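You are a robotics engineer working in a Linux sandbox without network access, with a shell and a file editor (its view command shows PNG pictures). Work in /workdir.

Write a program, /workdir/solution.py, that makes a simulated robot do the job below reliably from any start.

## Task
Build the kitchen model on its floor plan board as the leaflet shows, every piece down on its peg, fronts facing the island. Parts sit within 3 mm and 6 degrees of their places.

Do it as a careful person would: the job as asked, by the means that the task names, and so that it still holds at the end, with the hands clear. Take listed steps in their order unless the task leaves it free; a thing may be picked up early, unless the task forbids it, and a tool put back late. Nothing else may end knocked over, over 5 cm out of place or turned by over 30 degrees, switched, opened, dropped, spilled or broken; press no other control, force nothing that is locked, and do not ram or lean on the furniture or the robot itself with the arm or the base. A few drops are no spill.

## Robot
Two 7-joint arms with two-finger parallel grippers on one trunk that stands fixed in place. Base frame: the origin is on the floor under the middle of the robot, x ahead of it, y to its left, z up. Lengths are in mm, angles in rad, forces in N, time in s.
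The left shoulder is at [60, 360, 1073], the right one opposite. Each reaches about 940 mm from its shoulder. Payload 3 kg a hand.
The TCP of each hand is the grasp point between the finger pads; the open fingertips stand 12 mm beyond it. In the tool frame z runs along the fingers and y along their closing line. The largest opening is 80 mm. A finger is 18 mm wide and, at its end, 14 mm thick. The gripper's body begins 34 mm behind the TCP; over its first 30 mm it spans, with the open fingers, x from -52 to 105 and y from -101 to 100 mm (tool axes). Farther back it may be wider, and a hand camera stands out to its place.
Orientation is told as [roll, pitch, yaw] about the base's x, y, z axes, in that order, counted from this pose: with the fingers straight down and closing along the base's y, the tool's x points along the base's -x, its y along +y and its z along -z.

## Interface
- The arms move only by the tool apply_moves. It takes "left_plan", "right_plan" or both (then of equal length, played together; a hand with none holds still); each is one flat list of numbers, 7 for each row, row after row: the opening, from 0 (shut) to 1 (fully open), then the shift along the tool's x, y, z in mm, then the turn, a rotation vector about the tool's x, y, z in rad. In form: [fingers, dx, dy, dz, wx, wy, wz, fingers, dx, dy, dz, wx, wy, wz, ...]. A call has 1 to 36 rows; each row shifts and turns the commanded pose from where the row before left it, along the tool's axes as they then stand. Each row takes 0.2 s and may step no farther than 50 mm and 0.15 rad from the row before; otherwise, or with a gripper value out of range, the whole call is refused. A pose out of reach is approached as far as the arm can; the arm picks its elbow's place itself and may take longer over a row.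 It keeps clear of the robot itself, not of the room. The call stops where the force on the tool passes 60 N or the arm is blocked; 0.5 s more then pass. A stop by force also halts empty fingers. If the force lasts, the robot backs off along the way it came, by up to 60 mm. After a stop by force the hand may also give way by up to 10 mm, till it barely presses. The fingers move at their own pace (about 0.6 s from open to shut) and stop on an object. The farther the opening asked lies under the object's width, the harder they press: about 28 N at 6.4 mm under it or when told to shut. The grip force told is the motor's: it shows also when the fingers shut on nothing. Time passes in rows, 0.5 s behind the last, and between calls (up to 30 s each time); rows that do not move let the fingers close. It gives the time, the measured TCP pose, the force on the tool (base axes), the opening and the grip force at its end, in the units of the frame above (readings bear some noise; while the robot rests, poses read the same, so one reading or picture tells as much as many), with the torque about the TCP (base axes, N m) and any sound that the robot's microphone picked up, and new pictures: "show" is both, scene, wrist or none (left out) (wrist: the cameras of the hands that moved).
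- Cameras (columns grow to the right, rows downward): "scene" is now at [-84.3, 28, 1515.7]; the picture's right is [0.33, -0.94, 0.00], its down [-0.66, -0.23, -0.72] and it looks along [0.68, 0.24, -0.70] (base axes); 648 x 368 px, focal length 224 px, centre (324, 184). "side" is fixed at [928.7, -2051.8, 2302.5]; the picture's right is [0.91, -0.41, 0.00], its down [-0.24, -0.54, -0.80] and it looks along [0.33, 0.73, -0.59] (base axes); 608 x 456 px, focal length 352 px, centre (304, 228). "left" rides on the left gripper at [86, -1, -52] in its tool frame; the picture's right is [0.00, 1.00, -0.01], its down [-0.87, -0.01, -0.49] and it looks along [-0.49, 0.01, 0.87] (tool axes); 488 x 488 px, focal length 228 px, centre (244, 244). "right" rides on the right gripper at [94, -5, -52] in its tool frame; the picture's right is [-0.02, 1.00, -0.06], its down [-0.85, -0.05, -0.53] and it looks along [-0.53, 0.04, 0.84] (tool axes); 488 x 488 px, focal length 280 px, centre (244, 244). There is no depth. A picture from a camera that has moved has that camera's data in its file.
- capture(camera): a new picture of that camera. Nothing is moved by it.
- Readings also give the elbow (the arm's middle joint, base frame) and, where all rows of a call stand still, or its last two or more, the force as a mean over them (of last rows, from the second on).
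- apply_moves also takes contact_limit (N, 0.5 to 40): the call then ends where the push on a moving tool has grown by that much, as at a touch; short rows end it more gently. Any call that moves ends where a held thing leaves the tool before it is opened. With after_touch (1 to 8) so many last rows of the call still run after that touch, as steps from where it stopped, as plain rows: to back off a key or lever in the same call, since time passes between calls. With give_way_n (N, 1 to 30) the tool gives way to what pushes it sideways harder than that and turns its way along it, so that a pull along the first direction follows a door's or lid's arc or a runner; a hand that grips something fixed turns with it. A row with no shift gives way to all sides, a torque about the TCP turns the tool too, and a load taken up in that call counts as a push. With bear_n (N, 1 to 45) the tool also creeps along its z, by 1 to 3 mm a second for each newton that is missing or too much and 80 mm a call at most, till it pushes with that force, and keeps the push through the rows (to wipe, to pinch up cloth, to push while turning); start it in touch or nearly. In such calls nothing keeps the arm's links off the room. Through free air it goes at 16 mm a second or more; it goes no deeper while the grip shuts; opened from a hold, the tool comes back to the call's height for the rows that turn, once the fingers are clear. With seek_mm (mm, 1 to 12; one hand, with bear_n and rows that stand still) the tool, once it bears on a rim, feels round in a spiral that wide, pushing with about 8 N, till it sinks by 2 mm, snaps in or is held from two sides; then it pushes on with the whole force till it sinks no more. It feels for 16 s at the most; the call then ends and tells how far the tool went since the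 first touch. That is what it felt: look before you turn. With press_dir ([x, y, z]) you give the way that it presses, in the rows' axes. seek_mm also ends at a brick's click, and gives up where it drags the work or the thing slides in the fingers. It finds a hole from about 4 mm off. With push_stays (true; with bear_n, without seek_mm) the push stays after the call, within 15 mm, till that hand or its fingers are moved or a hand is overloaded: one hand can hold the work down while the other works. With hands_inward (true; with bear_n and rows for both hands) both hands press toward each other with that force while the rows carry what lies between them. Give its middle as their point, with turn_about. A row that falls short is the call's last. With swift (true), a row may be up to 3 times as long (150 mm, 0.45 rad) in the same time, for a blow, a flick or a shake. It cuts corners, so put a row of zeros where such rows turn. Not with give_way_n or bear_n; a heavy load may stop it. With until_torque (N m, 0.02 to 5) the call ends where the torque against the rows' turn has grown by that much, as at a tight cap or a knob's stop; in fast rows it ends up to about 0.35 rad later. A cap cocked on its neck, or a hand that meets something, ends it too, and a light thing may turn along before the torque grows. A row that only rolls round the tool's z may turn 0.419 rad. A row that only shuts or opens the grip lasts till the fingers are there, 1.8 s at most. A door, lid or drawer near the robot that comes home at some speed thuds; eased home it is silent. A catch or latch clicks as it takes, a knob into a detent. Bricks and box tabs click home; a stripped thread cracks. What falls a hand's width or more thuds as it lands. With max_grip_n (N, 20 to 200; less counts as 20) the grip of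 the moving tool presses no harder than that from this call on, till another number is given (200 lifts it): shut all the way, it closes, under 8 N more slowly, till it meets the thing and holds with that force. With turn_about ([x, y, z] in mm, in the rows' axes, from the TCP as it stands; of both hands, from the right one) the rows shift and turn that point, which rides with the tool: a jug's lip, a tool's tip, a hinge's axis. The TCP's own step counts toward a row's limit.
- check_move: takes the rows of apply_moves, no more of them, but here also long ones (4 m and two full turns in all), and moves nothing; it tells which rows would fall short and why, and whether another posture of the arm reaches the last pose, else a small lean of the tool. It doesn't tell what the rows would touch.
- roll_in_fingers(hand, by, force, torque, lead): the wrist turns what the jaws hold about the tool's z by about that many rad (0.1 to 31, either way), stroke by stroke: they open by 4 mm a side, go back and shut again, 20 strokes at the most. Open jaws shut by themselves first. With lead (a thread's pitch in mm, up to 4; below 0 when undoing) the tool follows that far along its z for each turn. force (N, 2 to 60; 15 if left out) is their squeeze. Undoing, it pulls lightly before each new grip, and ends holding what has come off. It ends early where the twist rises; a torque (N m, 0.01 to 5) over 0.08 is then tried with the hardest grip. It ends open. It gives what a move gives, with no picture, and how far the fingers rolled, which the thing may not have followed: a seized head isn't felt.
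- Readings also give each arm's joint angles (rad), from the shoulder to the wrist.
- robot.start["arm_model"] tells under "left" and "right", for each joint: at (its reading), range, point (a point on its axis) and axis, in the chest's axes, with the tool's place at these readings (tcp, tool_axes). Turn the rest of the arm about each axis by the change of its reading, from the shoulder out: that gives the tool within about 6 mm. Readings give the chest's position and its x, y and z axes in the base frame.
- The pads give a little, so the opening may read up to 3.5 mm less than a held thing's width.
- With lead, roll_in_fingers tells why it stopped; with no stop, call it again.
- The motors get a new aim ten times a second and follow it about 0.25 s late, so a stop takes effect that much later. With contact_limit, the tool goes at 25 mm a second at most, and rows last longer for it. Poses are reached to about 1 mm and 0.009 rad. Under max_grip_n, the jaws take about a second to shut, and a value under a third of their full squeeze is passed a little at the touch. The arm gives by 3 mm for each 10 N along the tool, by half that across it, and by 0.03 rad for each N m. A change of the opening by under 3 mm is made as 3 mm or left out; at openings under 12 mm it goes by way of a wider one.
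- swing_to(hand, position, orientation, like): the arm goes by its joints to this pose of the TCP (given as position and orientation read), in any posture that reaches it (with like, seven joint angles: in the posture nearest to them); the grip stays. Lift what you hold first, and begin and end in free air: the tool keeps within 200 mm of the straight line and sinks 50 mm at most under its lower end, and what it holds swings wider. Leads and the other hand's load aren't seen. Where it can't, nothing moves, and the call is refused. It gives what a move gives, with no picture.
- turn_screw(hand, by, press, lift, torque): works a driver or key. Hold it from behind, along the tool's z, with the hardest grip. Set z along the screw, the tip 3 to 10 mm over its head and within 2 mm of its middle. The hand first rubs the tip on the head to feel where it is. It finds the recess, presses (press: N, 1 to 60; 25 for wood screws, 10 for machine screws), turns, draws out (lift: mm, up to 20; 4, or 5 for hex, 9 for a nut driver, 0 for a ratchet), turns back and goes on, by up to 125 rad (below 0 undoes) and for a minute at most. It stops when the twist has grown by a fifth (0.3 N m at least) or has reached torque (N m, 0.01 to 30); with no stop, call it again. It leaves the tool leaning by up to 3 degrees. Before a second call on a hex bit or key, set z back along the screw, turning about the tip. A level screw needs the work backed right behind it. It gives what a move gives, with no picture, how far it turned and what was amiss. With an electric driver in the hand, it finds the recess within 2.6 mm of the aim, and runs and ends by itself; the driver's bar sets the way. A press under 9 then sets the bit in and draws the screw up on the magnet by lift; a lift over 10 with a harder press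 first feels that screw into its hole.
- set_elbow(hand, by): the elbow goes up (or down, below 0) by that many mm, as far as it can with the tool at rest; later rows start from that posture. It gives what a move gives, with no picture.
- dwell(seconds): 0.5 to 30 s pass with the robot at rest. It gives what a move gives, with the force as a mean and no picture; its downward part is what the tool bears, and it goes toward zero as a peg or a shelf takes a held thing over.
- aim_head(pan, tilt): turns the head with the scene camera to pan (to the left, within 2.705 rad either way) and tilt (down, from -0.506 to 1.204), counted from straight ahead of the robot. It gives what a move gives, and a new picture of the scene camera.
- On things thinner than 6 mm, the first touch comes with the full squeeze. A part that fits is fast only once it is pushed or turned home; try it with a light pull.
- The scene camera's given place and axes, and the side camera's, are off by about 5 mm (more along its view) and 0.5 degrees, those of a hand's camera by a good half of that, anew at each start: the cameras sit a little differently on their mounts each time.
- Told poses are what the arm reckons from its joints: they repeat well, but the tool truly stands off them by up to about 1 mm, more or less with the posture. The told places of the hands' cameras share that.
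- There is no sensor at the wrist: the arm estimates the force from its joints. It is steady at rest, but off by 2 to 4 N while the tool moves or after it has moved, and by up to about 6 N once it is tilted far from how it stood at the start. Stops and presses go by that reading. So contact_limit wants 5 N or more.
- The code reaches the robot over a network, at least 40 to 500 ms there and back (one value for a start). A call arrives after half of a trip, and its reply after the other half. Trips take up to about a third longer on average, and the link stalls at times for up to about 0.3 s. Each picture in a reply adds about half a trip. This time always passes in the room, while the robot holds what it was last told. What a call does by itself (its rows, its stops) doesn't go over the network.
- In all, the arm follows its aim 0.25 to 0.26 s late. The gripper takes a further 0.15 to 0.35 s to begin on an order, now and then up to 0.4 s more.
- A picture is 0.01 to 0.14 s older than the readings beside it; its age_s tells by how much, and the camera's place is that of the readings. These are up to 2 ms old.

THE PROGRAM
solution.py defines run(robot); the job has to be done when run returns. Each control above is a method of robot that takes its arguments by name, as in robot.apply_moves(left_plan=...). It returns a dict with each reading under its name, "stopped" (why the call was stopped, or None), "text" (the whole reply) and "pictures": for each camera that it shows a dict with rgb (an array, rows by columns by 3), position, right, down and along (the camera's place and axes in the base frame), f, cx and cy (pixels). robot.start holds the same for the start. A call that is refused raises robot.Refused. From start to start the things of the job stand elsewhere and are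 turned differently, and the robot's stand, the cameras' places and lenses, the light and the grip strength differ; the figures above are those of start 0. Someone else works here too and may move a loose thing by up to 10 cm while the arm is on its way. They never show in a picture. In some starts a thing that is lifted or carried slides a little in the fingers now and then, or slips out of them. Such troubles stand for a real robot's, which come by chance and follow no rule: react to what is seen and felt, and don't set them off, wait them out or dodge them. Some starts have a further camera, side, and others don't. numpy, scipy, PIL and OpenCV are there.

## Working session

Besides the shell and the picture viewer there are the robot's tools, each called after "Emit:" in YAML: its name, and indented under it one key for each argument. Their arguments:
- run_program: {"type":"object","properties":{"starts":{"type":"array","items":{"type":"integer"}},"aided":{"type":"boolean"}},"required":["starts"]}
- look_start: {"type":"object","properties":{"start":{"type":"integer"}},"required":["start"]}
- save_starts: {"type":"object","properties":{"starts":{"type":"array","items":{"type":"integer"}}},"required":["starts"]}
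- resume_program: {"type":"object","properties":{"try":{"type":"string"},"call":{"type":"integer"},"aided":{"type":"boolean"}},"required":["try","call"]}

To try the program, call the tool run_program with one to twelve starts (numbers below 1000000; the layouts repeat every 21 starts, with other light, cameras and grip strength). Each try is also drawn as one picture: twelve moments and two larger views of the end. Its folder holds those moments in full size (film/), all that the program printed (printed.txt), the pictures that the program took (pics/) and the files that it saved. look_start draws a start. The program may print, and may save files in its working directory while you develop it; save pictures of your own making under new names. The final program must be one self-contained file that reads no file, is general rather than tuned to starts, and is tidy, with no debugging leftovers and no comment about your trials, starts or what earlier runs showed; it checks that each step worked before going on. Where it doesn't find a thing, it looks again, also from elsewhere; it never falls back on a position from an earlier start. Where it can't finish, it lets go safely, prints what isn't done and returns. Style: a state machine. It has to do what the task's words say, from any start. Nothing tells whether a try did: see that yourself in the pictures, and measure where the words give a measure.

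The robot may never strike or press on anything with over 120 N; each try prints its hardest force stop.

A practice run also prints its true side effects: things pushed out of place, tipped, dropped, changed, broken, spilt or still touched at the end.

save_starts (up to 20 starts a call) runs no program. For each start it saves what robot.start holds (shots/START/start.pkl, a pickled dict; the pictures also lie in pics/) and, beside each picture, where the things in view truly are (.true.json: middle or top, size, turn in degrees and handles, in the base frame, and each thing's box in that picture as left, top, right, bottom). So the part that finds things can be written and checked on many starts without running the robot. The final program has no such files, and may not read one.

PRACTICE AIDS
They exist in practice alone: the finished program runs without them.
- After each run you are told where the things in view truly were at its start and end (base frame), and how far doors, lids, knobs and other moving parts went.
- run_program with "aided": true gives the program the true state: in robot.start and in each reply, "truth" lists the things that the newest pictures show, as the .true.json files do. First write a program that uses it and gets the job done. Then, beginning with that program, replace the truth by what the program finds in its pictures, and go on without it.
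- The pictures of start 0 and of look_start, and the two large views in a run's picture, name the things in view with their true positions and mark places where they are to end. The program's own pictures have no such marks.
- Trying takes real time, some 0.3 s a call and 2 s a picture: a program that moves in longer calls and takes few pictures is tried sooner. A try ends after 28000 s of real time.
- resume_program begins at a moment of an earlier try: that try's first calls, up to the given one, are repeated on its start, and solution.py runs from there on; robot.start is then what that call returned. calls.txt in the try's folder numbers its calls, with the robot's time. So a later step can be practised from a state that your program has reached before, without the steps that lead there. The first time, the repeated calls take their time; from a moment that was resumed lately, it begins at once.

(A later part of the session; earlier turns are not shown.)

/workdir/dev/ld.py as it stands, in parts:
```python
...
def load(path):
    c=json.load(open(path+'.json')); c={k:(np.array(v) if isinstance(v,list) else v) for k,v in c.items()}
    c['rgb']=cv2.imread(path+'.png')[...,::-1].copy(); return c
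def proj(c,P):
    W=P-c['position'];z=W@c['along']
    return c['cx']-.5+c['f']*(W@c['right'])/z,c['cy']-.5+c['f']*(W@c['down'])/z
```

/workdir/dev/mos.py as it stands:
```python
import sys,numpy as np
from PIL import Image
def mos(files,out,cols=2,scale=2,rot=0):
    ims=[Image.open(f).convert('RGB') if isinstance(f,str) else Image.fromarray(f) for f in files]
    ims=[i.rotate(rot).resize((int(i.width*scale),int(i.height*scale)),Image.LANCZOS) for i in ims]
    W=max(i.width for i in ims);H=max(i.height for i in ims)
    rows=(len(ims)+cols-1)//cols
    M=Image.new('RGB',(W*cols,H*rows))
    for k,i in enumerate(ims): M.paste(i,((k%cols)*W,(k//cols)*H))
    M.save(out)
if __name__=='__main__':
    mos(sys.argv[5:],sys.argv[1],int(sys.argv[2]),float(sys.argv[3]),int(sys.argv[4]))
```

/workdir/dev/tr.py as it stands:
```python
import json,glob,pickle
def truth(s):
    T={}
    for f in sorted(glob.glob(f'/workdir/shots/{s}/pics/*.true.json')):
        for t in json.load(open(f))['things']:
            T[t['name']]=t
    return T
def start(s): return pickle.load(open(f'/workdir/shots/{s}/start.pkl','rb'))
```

```bash
cd /workdir
mkdir -p dev/src; cd dev; cat > src/00_head.py <<'E'
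"""Builds the kitchen model on its floor plan board, in the order of the leaflet."""
import itertools

import cv2
import numpy as np
from scipy import ndimage
from scipy.optimize import linear_sum_assignment
from scipy.spatial.transform import Rotation

HANDS = ("left", "right")
UP = np.array([0.0, 0.0, 1.0])
FINGERS_DOWN = np.diag([-1.0, 1.0, -1.0])


# ---------------------------------------------------------------- poses and boxes

def unit(v):
    v = np.asarray(v, float)
    return v / np.maximum(np.linalg.norm(v, axis=-1, keepdims=True), 1e-9)


def rot(vector):
    """Rotation matrix of a rotation vector."""
    return cv2.Rodrigues(np.array(vector, float))[0]


def rot_z(angle):
    c, s = np.cos(angle), np.sin(angle)
    return np.array([[c, -s, 0.0], [s, c, 0.0], [0.0, 0.0, 1.0]])


def rotvec(R):
    return Rotation.from_matrix(R).as_rotvec()


def pose(position=(0, 0, 0), R=None):
    T = np.eye(4)
    T[:3, 3] = position
    if R is not None:
        T[:3, :3] = R
    return T


def inv(T):
    return pose(-T[:3, :3].T @ T[:3, 3], T[:3, :3].T)


def apply(T, points):
    return np.asarray(points, float) @ T[:3, :3].T + T[:3, 3]


def shifted(T, by):
    return pose(T[:3, 3] + by, T[:3, :3])


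def nudged(T, step, pivot=None):
    """T shifted by step[:3] and turned by step[3:] about the pivot, all in outer axes."""
    R = rot(step[3:])
    pivot = T[:3, 3] if pivot is None else pivot
    return pose(R @ (T[:3, 3] - pivot) + pivot + step[:3], R @ T[:3, :3])


def yaw_of(T):
    return np.arctan2(T[1, 0], T[0, 0])


def wrap(angle):
    return (angle + np.pi) % (2 * np.pi) - np.pi


def apart(A, B):
    """Distance and angle between two poses."""
    cosine = (np.sum(A[:3, :3] * B[:3, :3]) - 1) / 2
    return np.linalg.norm(A[:3, 3] - B[:3, 3]), np.arccos(np.clip(cosine, -1, 1))


def between(A, B, share):
    R = A[:3, :3] @ rot(share * rotvec(A[:3, :3].T @ B[:3, :3]))
    return pose(A[:3, 3] + share * (B[:3, 3] - A[:3, 3]), R)


CORNER_SIGNS = np.array(list(itertools.product((-1.0, 1.0), repeat=3)))


class Boxes:
    """A set of oriented boxes: centres, axes (as columns) and half sizes."""

    def __init__(self, centres=(), axes=(), halves=()):
        self.centres = np.reshape(centres, (-1, 3))
        self.axes = np.reshape(axes, (-1, 3, 3))
        self.halves = np.reshape(halves, (-1, 3))

    @staticmethod
    def spanning(*spans):
        """Boxes from (x0, x1, y0, y1, z0, z1) spans."""
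        spans = np.reshape(np.array(spans, float), (-1, 3, 2))
        return Boxes(spans.mean(2), [np.eye(3)] * len(spans), np.abs(spans[..., 1] - spans[..., 0]) / 2)

    @staticmethod
    def union(sets):
        sets = [Boxes()] + list(sets)
        return Boxes(*(np.concatenate([getattr(b, k) for b in sets]) for k in ("centres", "axes", "halves")))

    def __len__(self):
        return len(self.centres)

    def __add__(self, other):
        return Boxes.union([self, other])

    def __getitem__(self, which):
        return Boxes(self.centres[which], self.axes[which], self.halves[which])

    def at(self, T, scale=1.0):
        return Boxes(apply(T, self.centres * scale), T[:3, :3] @ self.axes, self.halves * scale)

    def grown(self, by):
        return Boxes(self.centres, self.axes, self.halves + by)

    def corners(self):
        return self.centres[:, None] + (CORNER_SIGNS * self.halves[:, None]) @ self.axes.transpose(0, 2, 1)

    def extents(self):
        return (np.abs(self.axes) @ self.halves[..., None])[..., 0]

    def top(self):
        return np.max(self.centres[:, 2] + self.extents()[:, 2])

    def bottom(self):
        return np.min(self.centres[:, 2] - self.extents()[:, 2])

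    def hide(self, eye, points):
        """Which points lie behind one of the boxes, seen from the eye."""
        if not len(self) or not len(points):
            return np.zeros(len(points), bool)
        rays = points - eye
        towards = self.centres - eye
        along = np.clip(towards @ rays.T / np.sum(rays * rays, 1), 0, 1)
        miss = np.sum(towards ** 2, 1)[:, None] - 2 * along * (towards @ rays.T) + along ** 2 * np.sum(rays * rays, 1)
        box, ray = np.nonzero(miss < np.sum(self.halves ** 2, 1)[:, None])
        start = -np.einsum("ni,nij->nj", towards[box], self.axes[box])
        slope = 1 / (np.einsum("ni,nij->nj", rays[ray], self.axes[box]) + 1e-9)
        a, b = (-self.halves[box] - start) * slope, (self.halves[box] - start) * slope
        enter, leave = np.minimum(a, b).max(1), np.maximum(a, b).min(1)
        hidden = np.zeros(len(points), bool)
        hidden[ray[(enter < leave) & (enter < 1) & (leave > 0)]] = True
        return hidden

    def gaps(self, other, far=60.0):
        """For each pair of boxes a lower bound of the distance, at most `far`; below 0 they overlap."""
        offset = other.centres[None] - self.centres[:, None]
        gaps = (np.abs(offset) - self.extents()[:, None] - other.extents()[None]).max(2, initial=-1e9)
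        i, j = np.nonzero(gaps < far)
        if len(i):
            A, B = self.axes[i].transpose(0, 2, 1), other.axes[j].transpose(0, 2, 1)
            crossed = np.cross(A[:, :, None], B[:, None]).reshape(-1, 9, 3) + 1e-4 * A[:, :1]
            lines = np.concatenate([A, B, unit(crossed), unit(offset[i, j] + 1e-4)[:, None]], 1)
            reach = (np.abs(lines @ self.axes[i]) @ self.halves[i][..., None]
                     + np.abs(lines @ other.axes[j]) @ other.halves[j][..., None])
            gaps[i, j] = np.maximum(gaps[i, j], (np.abs(lines @ offset[i, j][..., None]) - reach).max((1, 2)))
        return np.minimum(gaps, far)

    def gap(self, other, far=60.0):
        return self.gaps(other, far).min(initial=far)
E
cat > src/20_edges.py <<'E'


# ---------------------------------------------------------------- pictures and edge fitting

class Shot:
    """A picture of a hand camera. `mount` is that camera's calibration, shared by all its shots."""

    def __init__(self, picture, mount, tool, blockers):
        self.rgb, self.mount, self.tool, self.blockers = np.asarray(picture["rgb"]), mount, tool, blockers
        u, _, v = np.linalg.svd(np.array([picture["right"], picture["down"], picture["along"]], float).T)
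        self.told = pose(picture["position"], u @ v)
        self.f, self.centre = picture["f"], np.array([picture["cx"] - 0.5, picture["cy"] - 0.5])
        self._channels = {}

    @property
    def camera(self):
        return self.told @ pose(self.mount[:3], rot(self.mount[3:6]))

    @property
    def eye(self):
        return self.camera[:3, 3]

    def project(self, points, camera=None):
        local = apply(inv(self.camera if camera is None else camera), points)
        return self.centre + self.f * local[..., :2] / np.maximum(local[..., 2:], 1e-3)

    def rays(self, pixels):
        local = (np.asarray(pixels, float) - self.centre) / self.f
        return np.concatenate([local, np.ones_like(local[..., :1])], -1) @ self.camera[:3, :3].T

    def on_plane(self, pixels, height):
        rays = self.rays(pixels)
        return self.eye + rays * (height - self.eye[2]) / np.minimum(rays[..., 2:], -1e-3)

    def frames(self, pixels, border=3):
        return np.all((pixels > border) & (pixels < np.array(self.rgb.shape[1::-1]) - 1 - border), -1)

    def sees(self, points, blockers=Boxes(), border=3):
        seen = self.frames(self.project(points), border)
        seen[seen] = ~(self.blockers + blockers).hide(self.eye, points[seen])
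        return seen

    def channel(self, name):
        """The picture as brightness, as colour, or as the likeness to one of the model's tones."""
        if name not in self._channels:
            rgb = self.rgb.astype(np.float32)
            if name == "colour":
                return rgb
            if name == "grey":
                image = rgb.mean(2)
            else:
                r, g, b = cv2.split(cv2.GaussianBlur(rgb, (0, 0), 0.6))
                high, low = {"wood": (r, b), "red": (r, g), "blue": (b, r)}[name]
                image = (high - low) / (high + low + 30)
            self._channels[name] = image
        return self._channels[name]


def sample(image, pixels):
    """Bilinear values of an image at an array of pixels."""
    flat = np.clip(pixels, -9, 9999).reshape(-1, 2).astype(np.float32)
    padded = np.concatenate([flat, np.zeros((512 - len(flat) % 512, 2), np.float32)]).reshape(-1, 512, 2)
    values = cv2.remap(image, padded, None, cv2.INTER_LINEAR, borderMode=cv2.BORDER_REPLICATE)
    return values.reshape((-1,) + image.shape[2:])[:len(flat)].reshape(pixels.shape[:-1] + image.shape[2:])


def edge_response(shot, tone, pixels, normals, offsets):
    """How much the picture looks like the edge of that tone at each offset along the outward normals.

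    The offsets step by half a pixel. A response over 1 is a clear edge.
    """
    wide = np.concatenate([offsets[0] + np.arange(-4, 0) / 2, offsets, offsets[-1] + np.arange(1, 5) / 2])
    sideways = np.array([-1.0, 0.0, 1.0])[:, None, None, None] * (normals[:, None, ::-1] * [1, -1])
    name = {"dark": "grey", "line": "grey", "plain": "colour"}.get(tone, tone)
    profile = sample(shot.channel(name), pixels[:, None] + wide[:, None] * normals[:, None] + sideways).mean(0)
    step = profile[:, 5:-3] - profile[:, 3:-5]
    if tone == "line":
        sides = np.minimum(profile[:, 7:-1], profile[:, 1:-7]) * 0.5 + (profile[:, 7:-1] + profile[:, 1:-7]) * 0.25
        return (sides - profile[:, 4:-4]) / (0.06 * profile.mean(1, keepdims=True) + 2)
    if tone == "dark":
        inside = ndimage.uniform_filter1d(profile[:, :-8], 3, axis=1)
        return step / (0.08 * profile.max(1, keepdims=True) + 4) * (inside < 0.72 * profile[:, 8:] + 0.1 * step)
    if tone == "plain":
        return np.linalg.norm(step, axis=2) / (0.04 * profile.mean((1, 2))[:, None] + 4)
    return -step / 0.035


def find_edges(shot, tone, pixels, normals, reach):
    """Offsets along the normals of the best edges within reach, and which were found at all."""
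    offsets = np.arange(-np.ceil(reach * 2) - 1, np.ceil(reach * 2) + 2) / 2
    response = edge_response(shot, tone, pixels, normals, offsets)
    before, here, after = response[:, :-2], response[:, 1:-1], response[:, 2:]
    peaks = (here >= before) & (here > after) & (here > 1)
    merit = peaks * np.sqrt(np.abs(here)) * np.exp(-0.5 * (offsets[1:-1] / reach) ** 2)
    best = np.arange(len(pixels)), merit.argmax(1)
    bend = np.minimum(before[best] - 2 * here[best] + after[best], -1e-6)
    return offsets[1:-1][best[1]] + np.clip(0.25 * (before[best] - after[best]) / bend, -0.25, 0.25), peaks[best]


def outline_in(shot, shape, T, scale, blockers):
    """The shape's visible edge samples in a shot: own points, tones, pixels and outward normals."""
    eye = apply(inv(T), shot.eye) / scale
    points, tangents, inwards, tones = shape.outline(eye)
    world = apply(T, points * scale)
    seen = shot.sees(world, blockers, 4)
    seen[seen] = ~shape.cores.hide(eye, points[seen])
    points, tones, world = points[seen], tones[seen], world[seen]
    pixels, ahead, inside = shot.project(
        np.array([world, world + tangents[seen] @ T[:3, :3].T, world + inwards[seen] @ T[:3, :3].T]))
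    normals = unit((ahead - pixels)[:, ::-1] * [1, -1])
    normals[np.sum(normals * (inside - pixels), 1) > 0] *= -1
    return points, tones, pixels, normals


class Match:
    """The edges of a shape that were found in one shot."""

    def __init__(self, shot, shape, T, scale, blockers, reach):
        points, tones, pixels, normals = outline_in(shot, shape, T, scale, blockers)
        offsets, found = np.zeros(len(points)), np.zeros(len(points), bool)
        for tone in set(tones):
            pick = tones == tone
            offsets[pick], found[pick] = find_edges(shot, tone, pixels[pick], normals[pick], reach)
        self.shot, self.expected = shot, len(points)
        self.points, self.normals, self.offsets = points[found], normals[found], offsets[found]
        self.targets = np.sum(pixels * normals, 1)[found] + self.offsets

    def errors(self, T, scale, camera=None):
        return np.sum(self.shot.project(apply(T, self.points * scale), camera) * self.normals, 1) - self.targets


def robust_solve(errors, x, spread, width, rounds=3):
    """Gauss-Newton with a redescending loss of that width (px) and a prior of that spread around zero."""
    free = np.flatnonzero(spread)
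    x = np.array(x, float)
    now = errors(x)
    slopes = np.array([(errors(x + 1e-3 * spread[i] * np.eye(len(x))[i]) - now) / 1e-3 for i in free]).T
    for _ in range(rounds):
        weights = 2.0 / (1 + (now / width) ** 2) ** 2
        normal = slopes.T @ (slopes * weights[:, None]) + np.eye(len(free))
        step = -np.linalg.solve(normal, slopes.T @ (weights * now) + x[free] / spread[free])
        x[free] += step * spread[free]
        now = now + slopes @ step
    return x


def agreement(shots, shape, T, scale, blockers=Boxes(), slack=1.2):
    """The share of a shape's visible edges that the shots show at that pose, and how many are visible."""
    matches = [Match(shot, shape, T, scale, blockers, slack) for shot in shots]
    expected = sum(m.expected for m in matches)
    return sum(np.sum(np.abs(m.offsets) < slack) for m in matches) / max(expected, 1), expected


def fit_pose(shots, shape, T, scale, blockers, spread, reaches=(6, 3, 1.5), axes=np.eye(3)):
    """Moves a shape onto its edges in the shots; returns the pose and the stretch along its own axes.

    spread tells how far it may be off: three shifts and three turns in the given axes, and
    optionally three stretches. What has no spread is held.
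    """
    spread = np.concatenate([spread, np.zeros(9 - len(spread))])
    pivot = apply(T, shape.middle * scale)

    def moved(x):
        return nudged(T, np.concatenate([axes @ x[:3], axes @ x[3:6]]), pivot), scale * (1 + x[6:])

    x = np.zeros(9)
    for reach in reaches:
        matches = [m for m in (Match(shot, shape, *moved(x), blockers, reach) for shot in shots) if len(m.points)]
        if not matches:
            break
        cameras = [m.shot.camera for m in matches]

        def errors(x):
            placed = moved(x)
            return np.concatenate([m.errors(*placed, camera) for m, camera in zip(matches, cameras)])

        x = robust_solve(errors, x, spread, max(0.5 * reach, 0.7))
    return moved(x)[0], 1 + x[6:]
E
cat > src/10_shapes.py <<'E'


# ---------------------------------------------------------------- shapes

def rectangle(width, depth, x=0.0, y=0.0):
    return np.array([[-1, -1], [1, -1], [1, 1], [-1, 1]]) * [width / 2, depth / 2] + [x, y]


def circle(radius, x=0.0, y=0.0, sides=16):
    angles = np.arange(sides) * 2 * np.pi / sides
    return radius * np.stack([np.cos(angles), np.sin(angles)], 1) + [x, y]


def lifted(polygon, height):
    return np.column_stack([polygon, np.full(len(polygon), float(height))])


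class Shape:
    """A rigid thing: edge samples to find it by, and boxes to keep clear of."""

    def __init__(self, spacing=3.0):
        self.spacing = spacing
        self.boxes, self.cores = Boxes(), Boxes()
        self.samples = np.zeros((0, 6, 3))      # point, tangent, two face normals, two ways into those faces
        self.tones = np.zeros(0, "U5")

    @property
    def middle(self):
        corners = self.boxes.corners().reshape(-1, 3)
        return (corners.min(0) + corners.max(0)) / 2

    @property
    def size(self):
        return np.ptp(self.boxes.corners().reshape(-1, 3), axis=0)

    def edge(self, a, b, faces, tone):
        """Adds an edge between two faces (normal, middle); a face with a zero normal never counts."""
        count = max(1, int(round(np.linalg.norm(b - a) / self.spacing)))
        tangent = unit(b - a)
        ways = [unit(middle - a - tangent * (tangent @ (middle - a))) for _, middle in faces]
        rows = [[a + (b - a) * (i + 0.5) / count, tangent, faces[0][0], faces[1][0], *ways] for i in range(count)]
        self.samples = np.concatenate([self.samples, rows])
        self.tones = np.concatenate([self.tones, [tone] * count])

    def prism(self, polygon, z0, z1, tone=None, lid=True, upper=None):
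        """Adds an upright convex prism. Without `lid` its top has another tone than its sides."""
        low, high = lifted(polygon, z0), lifted(polygon if upper is None else upper, z1)
        (x0, y0, _), (x1, y1, _) = np.minimum(low, high).min(0), np.maximum(low, high).max(0)
        box = Boxes.spanning((x0, x1, y0, y1, z0, z1))
        self.boxes += box
        inner = np.minimum(np.ptp(low, axis=0), np.ptp(high, axis=0)) / 2 * (1 if len(low) == 4 else 0.7)
        self.cores += Boxes(box.centres, box.axes, [inner[0] - 0.3, inner[1] - 0.3, (z1 - z0) / 2 - 0.1])
        if tone:
            n = len(low)
            sides = [(unit(np.cross(low[(i + 1) % n] - low[i], high[i] - low[i])),
                      (low[i] + high[(i + 1) % n]) / 2) for i in range(n)]
            for i in range(n):
                self.edge(low[i], low[(i + 1) % n], (sides[i], (-UP, low.mean(0))), tone)
                self.edge(high[i], high[(i + 1) % n], (sides[i], (UP * lid, high.mean(0))), tone)
                self.edge(low[i], high[i], (sides[i], sides[i - 1]), tone)
        return self

    def printed(self, polygon, height):
        """Adds a thin dark line around a polygon on a level face."""
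        ring = lifted(polygon, height)
        for a, b in zip(ring, np.roll(ring, -1, 0)):
            self.edge(a, b, ((UP, ring.mean(0)), (0 * UP, ring.mean(0))), "line")
        return self

    def outline(self, eye):
        """Samples with exactly one of their faces turned to the eye: points, tangents, inward ways, tones."""
        facing = np.einsum("nfi,ni->nf", self.samples[:, 2:4], unit(eye - self.samples[:, 0]))
        first = facing[:, 0] > 0
        bare = ~self.samples[:, 3].any(1)
        pick = (first != (facing[:, 1] > 0)) & ~(bare & (facing[:, 0] < 0.1))
        rows = self.samples[pick]
        return rows[:, 0], rows[:, 1], np.where(first[pick, None], rows[:, 4], rows[:, 5]), self.tones[pick]


def hand_boxes(gap):
    """The gripper in its tool frame, without the camera: two fingertips, two finger roots, then the body."""
    half = gap / 2
    fingers = [(-9, 9, side * half, side * (half + 14.5), -8, 12) for side in (-1, 1)]
    roots = [(-11, 11, side * (half + 7), side * (half + 27), -34, -8) for side in (-1, 1)]
    return Boxes.spanning(*fingers, *roots, (-22, 22, -104, 103, -65, -34), (-30, 30, -106, 103, -125, -65),
                          (-53, -22, -16, 16, -82, -45), (-44, 44, -44, 44, -310, -105), (-72, 0, 0, 76, -158, -112))
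E
cat > build.sh <<'E'
#!/bin/sh
cd /workdir/dev; cat src/*.py > lib.py
E
chmod +x build.sh; ./build.sh
cat > fitboard.py <<'E'
from lib import *
import pickle,sys
L=pickle.load(open('../runs/006_start12/log.pkl','rb'))
mount={h:np.zeros(6) for h in HANDS}
shots=[]
for l in L:
    T=pose(*l['pose']); s=Shot(l['pic'],mount[l['h']],T,hand_boxes(80)[:5].grown(4).at(T)); s.h=l['h']; shots.append(s)
k=1.033
seats={}
x=-122.7
for n,w in zip('corner narrow drawer micro fridge oven pantry'.split(),(32,38,26,30,52,35,25)):
    seats[n]=[x+w/2,69,w,30]; x+=w+1.25
y=54-1.25
for n,w in zip('dish sink wide'.split(),(29,44,54)):
    seats[n]=[-107.7,y-w/2,30,w]; y-=w+1.25
seats['island']=[12.3,-15.8,76,44]; seats['wall']=[-73.7,93,98,16]
seats['s1']=[-8.8,-72,20,20]; seats['s2']=[33.6,-72,20,20]
H=13;PH=6
items=[]
pegs=Boxes()
for n,(x,y,w,d) in seats.items():
    if n[0]=='s' and len(n)==2:
        items.append([n,Shape(3).printed(circle(10,sides=20),0),np.array([x,y,H,1,1,1.])])
        items.append([n+'P',Shape(2).prism(circle(3),0,PH,'wood'),np.array([x,y,H,1,1,1.])])
    else:
        items.append([n,Shape(3).printed(rectangle(w,d),0),np.array([x,y,H,1,1,1.])])
        items.append([n+'P',Shape(3).prism(rectangle(w-11,d-11),0,15 if n=='wall' else PH,'wood'),np.array([x,y,H,1,1,1.])])
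B=pose([488,100,739.4],rot_z(np.radians(-82)));S=292/270
items.append(['rim',Shape(4).prism(rectangle(270,210),-H,0,'plain'),np.array([0,0,H,1,1,1.])])
ff={h:0 for h in HANDS}
f0={s.h:s.f for s in shots}
for it,reach in enumerate((7,5,4,3,2,2,1.5,1.5,1.5,1.5)):
    pegs={n:sh.cores.at(B@pose(v[:3]*S),S*v[3:]) for n,sh,v in items if n[-1]=='P'}
    M=[(i,Match(s,sh,B@pose(v[:3]*S),S*v[3:],Boxes.union(b.grown(1) for m,b in pegs.items() if m!=n),reach)) for i,(n,sh,v) in enumerate(items) for s in shots]
    M=[(i,m) for i,m in M if len(m.points)]
    def err(x):
        Bn=nudged(B,np.r_[x[:3],0,0,x[3]]);Sn=S*(1+x[4])
        cams={}
        for s in shots:
            o=5+6*HANDS.index(s.h); mm=s.mount+x[o:o+6]; cams[s]=s.told@pose(mm[:3],rot(mm[3:])); s.f=f0[s.h]*(1+ff[s.h]+x[17+HANDS.index(s.h)])
        return np.concatenate([m.errors(Bn@pose(items[i][2][:3]*Sn),Sn*items[i][2][3:],cams[m.shot]) for i,m in M])
    x=robust_solve(err,np.zeros(19),np.array([9,9,9,.05,.03]+[3,3,3,.01,.01,.01]*2+[.003*float(sys.argv[1])]*2),reach/2)
    e=err(x)
    B=nudged(B,np.r_[x[:3],0,0,x[3]]);S*=1+x[4];mount['left']+=x[5:11];mount['right']+=x[11:17];ff['left']+=x[17];ff['right']+=x[18]
    if it>=2:
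        for j,(n,sh,v) in enumerate(items):
            mm=[m for i,m in M if i==j]
            sp=np.array([2,2,0,.1,.1,.3 if n[-1]=='P' or n=='rim' else 0])
            v+=robust_solve(lambda x:np.concatenate([m.errors(B@pose((v+x)[:3]*S),S*(v+x)[3:]) for m in mm]),np.zeros(6),sp,reach/2)
print(len(e),np.median(abs(e)),B[:3,3].round(2),np.degrees(yaw_of(B)),S,mount,ff)
for n,sh,v in items:
    print(n,v[:2].round(2),(np.ptp(sh.samples[:,0],axis=0)*v[3:]).round(2))
print([round(float(np.median(abs(np.concatenate([m.errors(B@pose(items[i][2][:3]*S),S*items[i][2][3:]) for i,m in M if m.shot is s])))),2) for s in shots])
E
time python3 fitboard.py 0; python3 fitboard.py 1 | head -3
```

```text
22415 0.2671671850453663 [487.15 101.02 738.57] -81.61001260326022 1.0746913836844132 {'left': array([ 3.84558288e-01, -4.49716083e-01,  4.35259232e+00, -4.02663231e-03,
       -3.47705228e-04, -2.60199826e-03]), 'right': array([ 3.03355791e-01,  1.39663843e+00, -2.97670316e+00,  7.10178216e-03,
        6.26021393e-04, -4.34515587e-03])} {'left': np.float64(0.0), 'right': np.float64(0.0)}
corner [-106.27   69.49] [32.83 31.23  0.  ]
cornerP [-106.79   69.28] [21.16 18.93  5.47]
narrow [-70.24  69.51] [39.22 31.13  0.  ]
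narrowP [-70.45  69.03] [27.   18.56  6.88]
drawer [-37.19  69.43] [26.87 30.97  0.  ]
drawerP [-36.9   69.01] [15.15 18.48  7.2 ]
micro [-8.08 68.86] [31.33 29.85  0.  ]
microP [-7.9  69.11] [19.05 18.8   5.39]
fridge [34.31 68.86] [53.46 29.87  0.  ]
fridgeP [34.35 69.11] [40.86 18.99  5.06]
oven [79.24 68.82] [36.4  29.82  0.  ]
ovenP [79.05 69.05] [23.38 18.83  5.44]
pantry [110.29  68.84] [25.69 29.85  0.  ]
pantryP [110.49  69.07] [13.57 18.56  4.98]
dish [-107.63   38.69] [29.91 30.25  0.  ]
dishP [-107.95   38.45] [19.12 17.89  5.27]
sink [-107.58    0.53] [29.92 44.35  0.  ]
sinkP [-107.87    0.53] [18.96 33.14  5.57]
wide [-107.53  -50.01] [29.87 54.08  0.  ]
wideP [-107.55  -49.92] [18.95 43.26  5.82]
island [ 12.35 -15.76] [76.16 43.93  0.  ]
islandP [ 12.08 -15.58] [65.42 33.13  5.42]
wall [-73.4  93. ] [98.62 15.91  0.  ]
wallP [-73.66  93.52] [87.38  7.25 13.57]
s1 [ -8.81 -72.19] [19.52 19.52  0.  ]
s1P [ -8.93 -72.12] [5.45 5.53 4.66]
s2 [ 33.5  -72.19] [19.54 19.53  0.  ]
s2P [ 33.45 -72.12] [5.23 5.55 4.66]
rim [-0.3  -0.28] [270.03 209.34  12.76]
[0.26, 0.18, 0.2, 0.2, 0.14, 0.17, 0.3, 0.21, 0.16, 0.32, 0.4, 0.19, 0.83, 0.25, 0.21, 0.36, 0.38, 0.46, 0.48]
22408 0.26982281365997096 [487.16 101.02 738.59] -81.59987229422649 1.0742357638989486 {'left': array([ 4.13866979e-01, -5.25211263e-01,  4.00104459e+00, -4.33081132e-03,
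       -4.30508021e-04, -2.74171139e-03]), 'right': array([ 3.72588695e-01,  1.40068102e+00, -2.03774400e+00,  7.20868554e-03,
        4.42940468e-04, -4.52440638e-03])} {'left': np.float64(0.0019373429874311515), 'right': np.float64(-0.0033877137294614818)}
real	0m6.273s
user	0m7.271s
sys	0m0.164s
```

```bash
cd /workdir
cd dev; cat > ortho0.py <<'E'
from lib import *
from tr import *
from mos import mos
out=[]
for s in (1,9,12,13,14,18):
    S=start(s);T=truth(s);z=T['floor plan board']['foot_top_z'][0]
    sh=Shot(S['pictures']['scene'],np.zeros(6),None,Boxes())
    b=T['floor plan board']['centre']
    Y,X=np.meshgrid(np.arange(800,-600,-2.),np.arange(b[0]+500,b[0]-400,-2.))
    im=sample(sh.rgb,sh.project(np.stack([X,Y,0*X+z],-1))).copy()
    for y in range(-500,800,100): cv2.line(im,((800-y)//2,0),((800-y)//2,8),(0,255,0));cv2.putText(im,str(y),((800-y)//2,20),0,.35,(0,255,0))
    for x in range(0,1400,100): 
        r=int(b[0]+500-x)//2;cv2.line(im,(0,r),(8,r),(0,255,0));cv2.putText(im,str(x),(8,r),0,.35,(0,255,0))
    out.append(im)
mos(out,'/tmp/a.png',2,1)
E
python3 ortho0.py
```

```text
(no output)
```

View /tmp/a.png

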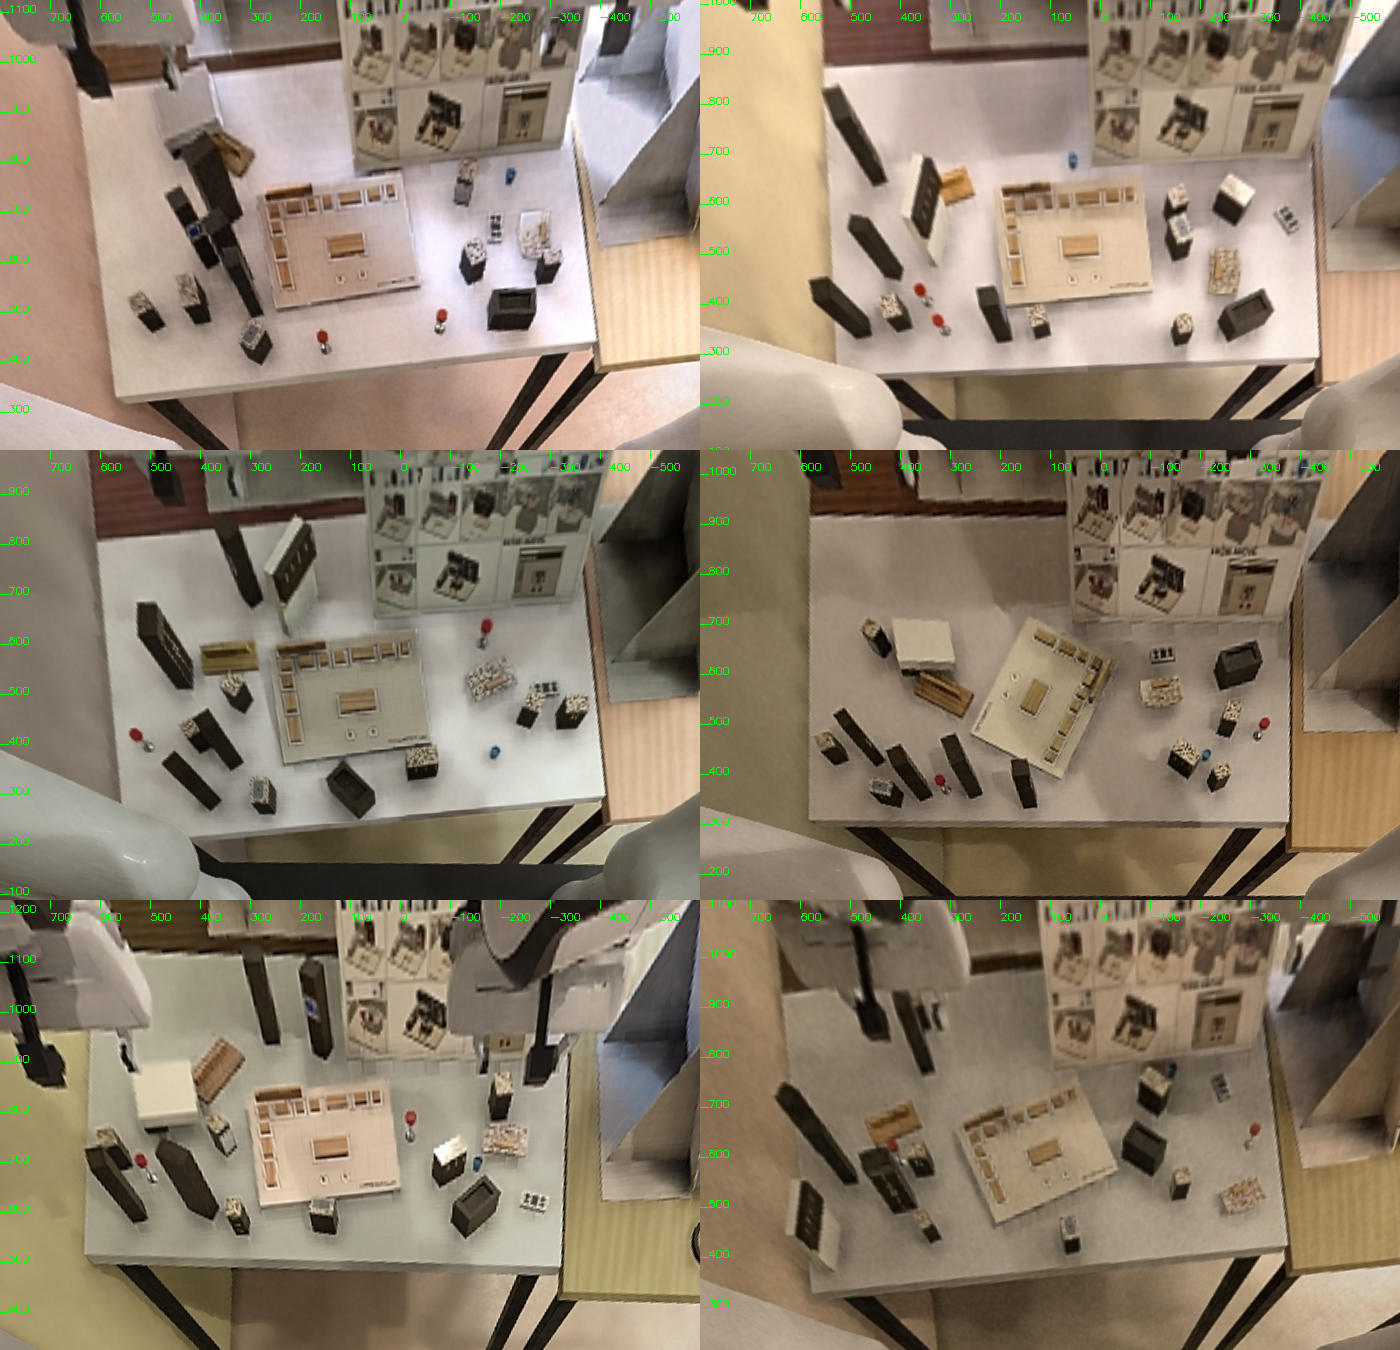

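```bash
cd /workdir
cd dev; cat > src/15_model.py <<'E'


# ---------------------------------------------------------------- the kit, at its nominal size
# A piece's frame stands on its underside: x along its width, its front towards -y.
# The board's frame has x along the back row and y towards that row.

BOARD_SIZE, BOARD_TOP = (270, 210), 12.0
PEG_INSET, PEG_HEIGHT, PIN_RADIUS = 11.2, 6.5, 2.7
DEPTH, LOW, TALL = 30.0, 46.0, 108.0
TABLE_SIZE = (620, 960)

CABINETS = {    # width, height, then x, y and turn on the board
    "corner": (32, LOW, -106, 68.5, 0), "narrow cabinet": (38, LOW, -70, 68.5, 0),
    "drawers": (26, LOW, -37, 68.5, 0), "dishwasher": (29, LOW, -107, 38, np.pi / 2),
    "sink": (44, LOW, -107, 0.5, np.pi / 2), "wide cabinet": (54, LOW, -107, -49.5, np.pi / 2),
    "microwave": (30, TALL, -8, 68.5, 0), "fridge": (52, TALL, 34, 68.5, 0),
    "oven": (35, TALL, 78.5, 68.5, 0), "pantry": (25, TALL, 109.5, 68.5, 0)}
SEATS = {name: pose((x, y, BOARD_TOP), rot_z(turn)) for name, (_, _, x, y, turn) in CABINETS.items()}
SEATS.update({"wall": pose((-73, 92.5, BOARD_TOP)), "island": pose((12, -15.5, BOARD_TOP)),
              "left stool": pose((-9, -71.5, BOARD_TOP)), "right stool": pose((33, -71.5, BOARD_TOP))})
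FOOTPRINTS = {name: (sizes[0], DEPTH) for name, sizes in CABINETS.items()}
FOOTPRINTS.update({"wall": (98, 16), "island": (76, 44)})
STOOLS = ("left stool", "right stool")


def peg_outline(name, inset):
    width, depth = FOOTPRINTS[name]
    return apply(SEATS[name], lifted(rectangle(width - inset, depth - inset), 0))[:, :2]


def board_shape():
    shape = Shape(4.0).prism(rectangle(*BOARD_SIZE), 0, BOARD_TOP)
    for name in FOOTPRINTS:
        shape.printed(peg_outline(name, 0.5), BOARD_TOP)
        shape.prism(peg_outline(name, PEG_INSET), BOARD_TOP, BOARD_TOP + (15 if name == "wall" else 5.4), "wood")
    for name in STOOLS:
        shape.printed(circle(9.7, *SEATS[name][:2, 3]), BOARD_TOP)
        shape.prism(circle(PIN_RADIUS, *SEATS[name][:2, 3], sides=8), BOARD_TOP, BOARD_TOP + 5, "wood")
    return shape


BOARD = board_shape()
TABLE = Shape(12.0).prism(rectangle(*TABLE_SIZE), -1, 0, "plain")
E
cat > src/30_find.py <<'E'


# ---------------------------------------------------------------- finding things

def level_grid(low, high, step, height):
    """Points of a level grid; rows run along y, columns along x."""
    x, y = np.meshgrid(np.arange(low[0], high[0], step), np.arange(low[1], high[1], step))
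    return np.stack([x, y, np.full(x.shape, float(height))], -1)


def guess_board(shot, height):
    """Best match of the pegs' pattern in one shot, on a table of about that height: merit, pose, scale."""
    step, half = 4.0, 40
    grid = level_grid((100, -500), (1150, 800), step, height + BOARD_TOP + 4)
    pixels = shot.project(grid)
    wood = sample(shot.channel("wood"), pixels)
    wood = np.clip(wood - cv2.morphologyEx(wood, cv2.MORPH_OPEN, np.ones((13, 13))), 0, 0.15) * shot.frames(pixels)
    best = (-1, None, None)
    for scale, yaw in itertools.product((0.93, 1.0, 1.07), np.radians(np.arange(0, 360, 5))):
        pattern = np.zeros((8 * half, 8 * half), np.float32)
        for name in FOOTPRINTS:
            outline = peg_outline(name, PEG_INSET) * scale @ rot_z(yaw)[:2, :2].T
            cv2.fillConvexPoly(pattern, np.int32(np.round((outline / step + half) * 4)), 1.0)
        pattern = cv2.resize(pattern, (2 * half, 2 * half), interpolation=cv2.INTER_AREA)
        pattern -= cv2.GaussianBlur(pattern, (0, 0), 4)
        _, merit, _, (column, row) = cv2.minMaxLoc(cv2.matchTemplate(wood, pattern, cv2.TM_CCORR))
        merit /= 0.15 * pattern[pattern > 0].sum()
        if merit > best[0]:
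            best = (merit, pose((*grid[row + half, column + half, :2], height), rot_z(yaw)), scale)
    return best


def fit_board(shots, board, scale, blockers, reaches, mounts=()):
    """Refines the board's pose and the kit's scale; the given camera mounts are calibrated in place."""
    spread = np.array([30, 30, 30, 0.1, 0.06] + [2, 2, 4, 0.007, 0.007, 0.007] * len(mounts))

    def moved(x):
        for i, mount in enumerate(mounts):
            mount[:] = x[5 + 6 * i:11 + 6 * i]
        return nudged(board, np.array([*x[:3], 0, 0, x[3]])), scale * (1 + x[4])

    x = np.concatenate([np.zeros(5), *mounts])
    for reach in reaches:
        matches = [Match(shot, BOARD, *moved(x), blockers, reach) for shot in shots]

        def errors(x):
            placed = moved(x)
            return np.concatenate([m.errors(*placed) for m in matches])

        x = robust_solve(errors, x, spread, max(0.5 * reach, 0.7))
    return moved(x)


def guess_table(shots, board):
    """The table top's pose: the rectangle round the board that follows the most edges."""
    step = 5.0
    grid = level_grid(board[:2, 3] - 800, board[:2, 3] + 800, step, board[2, 3])
    strength, count = np.zeros((3,) + grid.shape[:2], np.float32), np.full(grid.shape[:2], 0.5, np.float32)
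    for shot in shots:
        seen = ndimage.binary_erosion(shot.sees(grid.reshape(-1, 3)).reshape(grid.shape[:2]), iterations=3)
        image = cv2.GaussianBlur(np.log(sample(shot.channel("colour"), shot.project(grid)) + 20), (0, 0), 1.2)
        dy, dx = np.gradient(image, axis=(0, 1))
        tensor = np.array([dx * dx, dx * dy, dy * dy]).sum(3)
        strength += seen * tensor / (tensor[0] + tensor[2] + 0.03 ** 2)
        count += seen
    xx, xy, yy = strength / count
    best, half = (-1, None), 120
    for yaw in np.radians(np.arange(-40, 41, 1.0)):
        across = (xx - yy) * np.cos(2 * yaw) + 2 * xy * np.sin(2 * yaw)
        ring = np.int32(np.round(rectangle(*TABLE_SIZE) @ rot_z(yaw)[:2, :2].T / step + half))
        pattern = np.zeros((2 * half, 2 * half), np.float32)
        for i in range(4):
            cv2.line(pattern, ring[i - 1].tolist(), ring[i].tolist(), -1.0 if i % 2 else 1.0)
        _, merit, _, (column, row) = cv2.minMaxLoc(cv2.matchTemplate(np.float32(across), pattern, cv2.TM_CCORR))
        merit /= np.abs(pattern).sum()
        if merit > best[0]:
            best = (merit, pose(grid[row + half, column + half], rot_z(yaw)))
    return best[1]
E
./build.sh; cat > viz.py <<'E'
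from lib import *
def draw(shot,things,k=2,im=None,blockers=Boxes()):
    if im is None: im=cv2.resize(shot.rgb,None,fx=k,fy=k,interpolation=cv2.INTER_CUBIC)
    for t in things:
        shape,T,scale=t[:3]
        _,_,px,_=outline_in(shot,shape,T,scale,blockers)
        for u,v in (px+.5)*k-.5: cv2.circle(im,(int(round(u)),int(round(v))),1 if k>1 else 0,(0,255,0),-1)
        if len(t)>3 and len(px):
            u,v=px.mean(0)*k; cv2.putText(im,t[3],(int(u),int(v)),0,.4,(255,0,255))
    return im
E
cat > t1.py <<'E'
from viz import *
from tr import *
from mos import mos
import time
out=[]
for s in range(40):
    S=start(s);b=truth(s)['floor plan board'];t0=time.time()
    shots=[]
    for h in HANDS:
        T=pose(S[h+'_position'],FINGERS_DOWN);shots.append(Shot(S['pictures'][h],np.zeros(6),T,hand_boxes(80)[:5].grown(4).at(T)))
    G=sorted([guess_board(sh,740) for sh in shots],key=lambda g:-g[0])
    B,sc=fit_board(shots,G[0][1],G[0][2],Boxes(),(6,4,3,2,1.5))
    a=agreement(shots,BOARD,B,sc)
    T=guess_table(shots,B)
    T,_=fit_pose(shots,TABLE,T,1,Boxes(),[20,20,0,0,0,.05],(6,4,3))
    print(s,np.round([g[0] for g in G],2),(B[:3,3]-[*b['centre'][:2],b['foot_top_z'][0]]).round(),round(np.degrees(wrap(yaw_of(B)-np.radians(b['yaw'])))),round(sc*270-b['size'][0]),round(a[0],2),'|',T[:2,3].round(),round(np.degrees(yaw_of(T))),(inv(T)@B)[:2,3].round(),round(agreement(shots,TABLE,T,1,slack=3)[0],2))
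print(time.time()-t0)
E
python3 t1.py
```

```text
0 [0.66 0.63] [ 5.  1. -1.] 0 -1 0.62 | [832. 224.] 7 [-89. -40.] 0.93
1 [0.74 0.27] [-3. -3. -2.] 0 2 0.77 | [802. 120.] 6 [-181.    5.] 0.56
2 [0.76 0.64] [-9. -2.  7.] 0 -5 0.55 | [749. 240.] 7 [-73.   1.] 0.74
3 [0.66 0.65] [-2.  3.  6.] 0 -1 0.64 | [806.  93.] -4 [-93.  19.] 0.72
4 [0.39 0.3 ] [-6. -1.  5.] 0 1 0.94 | [527. 131.] 5 [-83. -21.] 0.71
5 [0.56 0.56] [7. 1. 1.] 0 0 0.66 | [822. 192.] 1 [-45.  36.] 0.96
6 [0.72 0.36] [3. 4. 8.] 0 -4 0.83 | [640.  93.] -1 [-117.   -8.] 0.64
7 [0.7  0.67] [ 4. -6. -6.] 0 6 0.67 | [797. 199.] 2 [-120.   11.] 0.94
8 [0.69 0.68] [3. 2. 1.] 1 0 0.73 | [813. 222.] 3 [-124.  -17.] 0.88
9 [0.5  0.42] [-1.  1. -2.] 0 -1 0.85 | [550.  56.] 0 [-43.  -5.] 0.77
10 [0.8 0.2] [ 4. -5. -8.] 0 5 0.84 | [649. 117.] 4 [-63. -15.] 0.87
11 [0.65 0.37] [-0.  0.  3.] 0 -2 0.54 | [584. 125.] -3 [-72. -16.] 0.56
12 [0.62 0.31] [-1. -3.  1.] 2 4 0.53 | [528. 106.] 4 [-42.  -6.] 0.8
13 [0.73 0.55] [ 1.  1. -2.] 1 -1 0.86 | [632. 101.] 6 [-81.  14.] 0.63
14 [0.69 0.52] [-5.  5.  6.] 1 -2 0.68 | [809. 145.] -2 [-89.   4.] 0.86
15 [0.78 0.56] [-4. -1. 10.] -1 -1 0.69 | [507. 245.] 4 [-42.   5.] 0.81
16 [0.68 0.27] [ 2.  2. -1.] -1 4 0.74 | [743. 145.] 0 [-85. -21.] 0.84
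17 [0.75 0.55] [-2. -4.  6.] -1 -6 0.69 | [619.  29.] -2 [-92. -16.] 0.88
18 [0.73 0.3 ] [-4. -7. -3.] 0 8 0.56 | [688. 130.] 6 [-79.  -6.] 0.86
19 [0.69 0.59] [-3.  0. -2.] 0 1 0.6 | [815.  99.] -2 [-99. -18.] 0.83
20 [0.74 0.47] [ 4.  6. -8.] 0 9 0.36 | [616. 118.] -6 [-86.   5.] 0.9
21 [0.4  0.11] [-10.   4.   7.] -1 -8 0.68 | [855.  56.] 7 [-105.  134.] 0.63
22 [0.68 0.5 ] [ 12.  -9. -15.] 0 18 0.56 | [694. 106.] 6 [-57.  -2.] 0.5
23 [0.74 0.68] [-8.  3.  7.] 0 -6 0.48 | [745. 229.] 7 [-67.  16.] 0.9
24 [0.74 0.63] [-2. -2.  3.] 1 4 0.63 | [802.  98.] -3 [-88.   9.] 0.87
25 [0.36 0.25] [-3.  2.  1.] 0 0 0.76 | [533.  99.] 4 [-83.  14.] 0.79
26 [0.74 0.57] [ 2. -4. -0.] 0 1 0.69 | [826. 197.] 1 [-53.  27.] 0.89
27 [0.72 0.36] [1. 6. 8.] 0 -4 0.92 | [630.  93.] 3 [-109.    1.] 0.73
28 [0.72 0.7 ] [-0.  6.  2.] 0 -2 0.89 | [795. 201.] 2 [-122.   21.] 0.95
29 [0.73 0.25] [-1. -3.  5.] 0 -1 0.92 | [810. 220.] 3 [-126.  -20.] 0.95
30 [0.52 0.51] [ 4. -1. -5.] 0 -4 0.63 | [570.  54.] 2 [-58.  -3.] 0.89
31 [0.77 0.24] [-0. -2.  5.] 0 -1 0.82 | [632. 121.] 4 [-51. -17.] 0.83
32 [0.55 0.43] [-1. -3.  7.] 0 2 0.76 | [601. 120.] -1 [-91. -13.] 0.64
33 [0.51 0.35] [-2.  3.  4.] 0 -3 0.89 | [540.  98.] 6 [-53.  10.] 0.83
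34 [0.68 0.39] [ 3.  3. -4.] 0 4 0.7 | [720. 109.] -1 [-168.   -1.] 0.64
35 [0.59 0.4 ] [-5.  3.  7.] 1 -4 0.58 | [809. 151.] -2 [-89.  -3.] 0.83
36 [0.5  0.32] [-2.  4.  2.] 0 -3 0.82 | [505. 242.] 5 [-38.  13.] 0.93
37 [0.77 0.62] [-3. -0.  2.] 0 -1 0.59 | [743. 147.] 0 [-91. -25.] 0.78
38 [0.64 0.42] [-2.  1.  9.] 0 -5 0.79 | [593.  49.] -3 [-66. -30.] 0.85
39 [0.74 0.39] [2. 2. 1.] 0 1 0.78 | [694. 127.] 6 [-78.   5.] 0.89
0.7716307640075684
```

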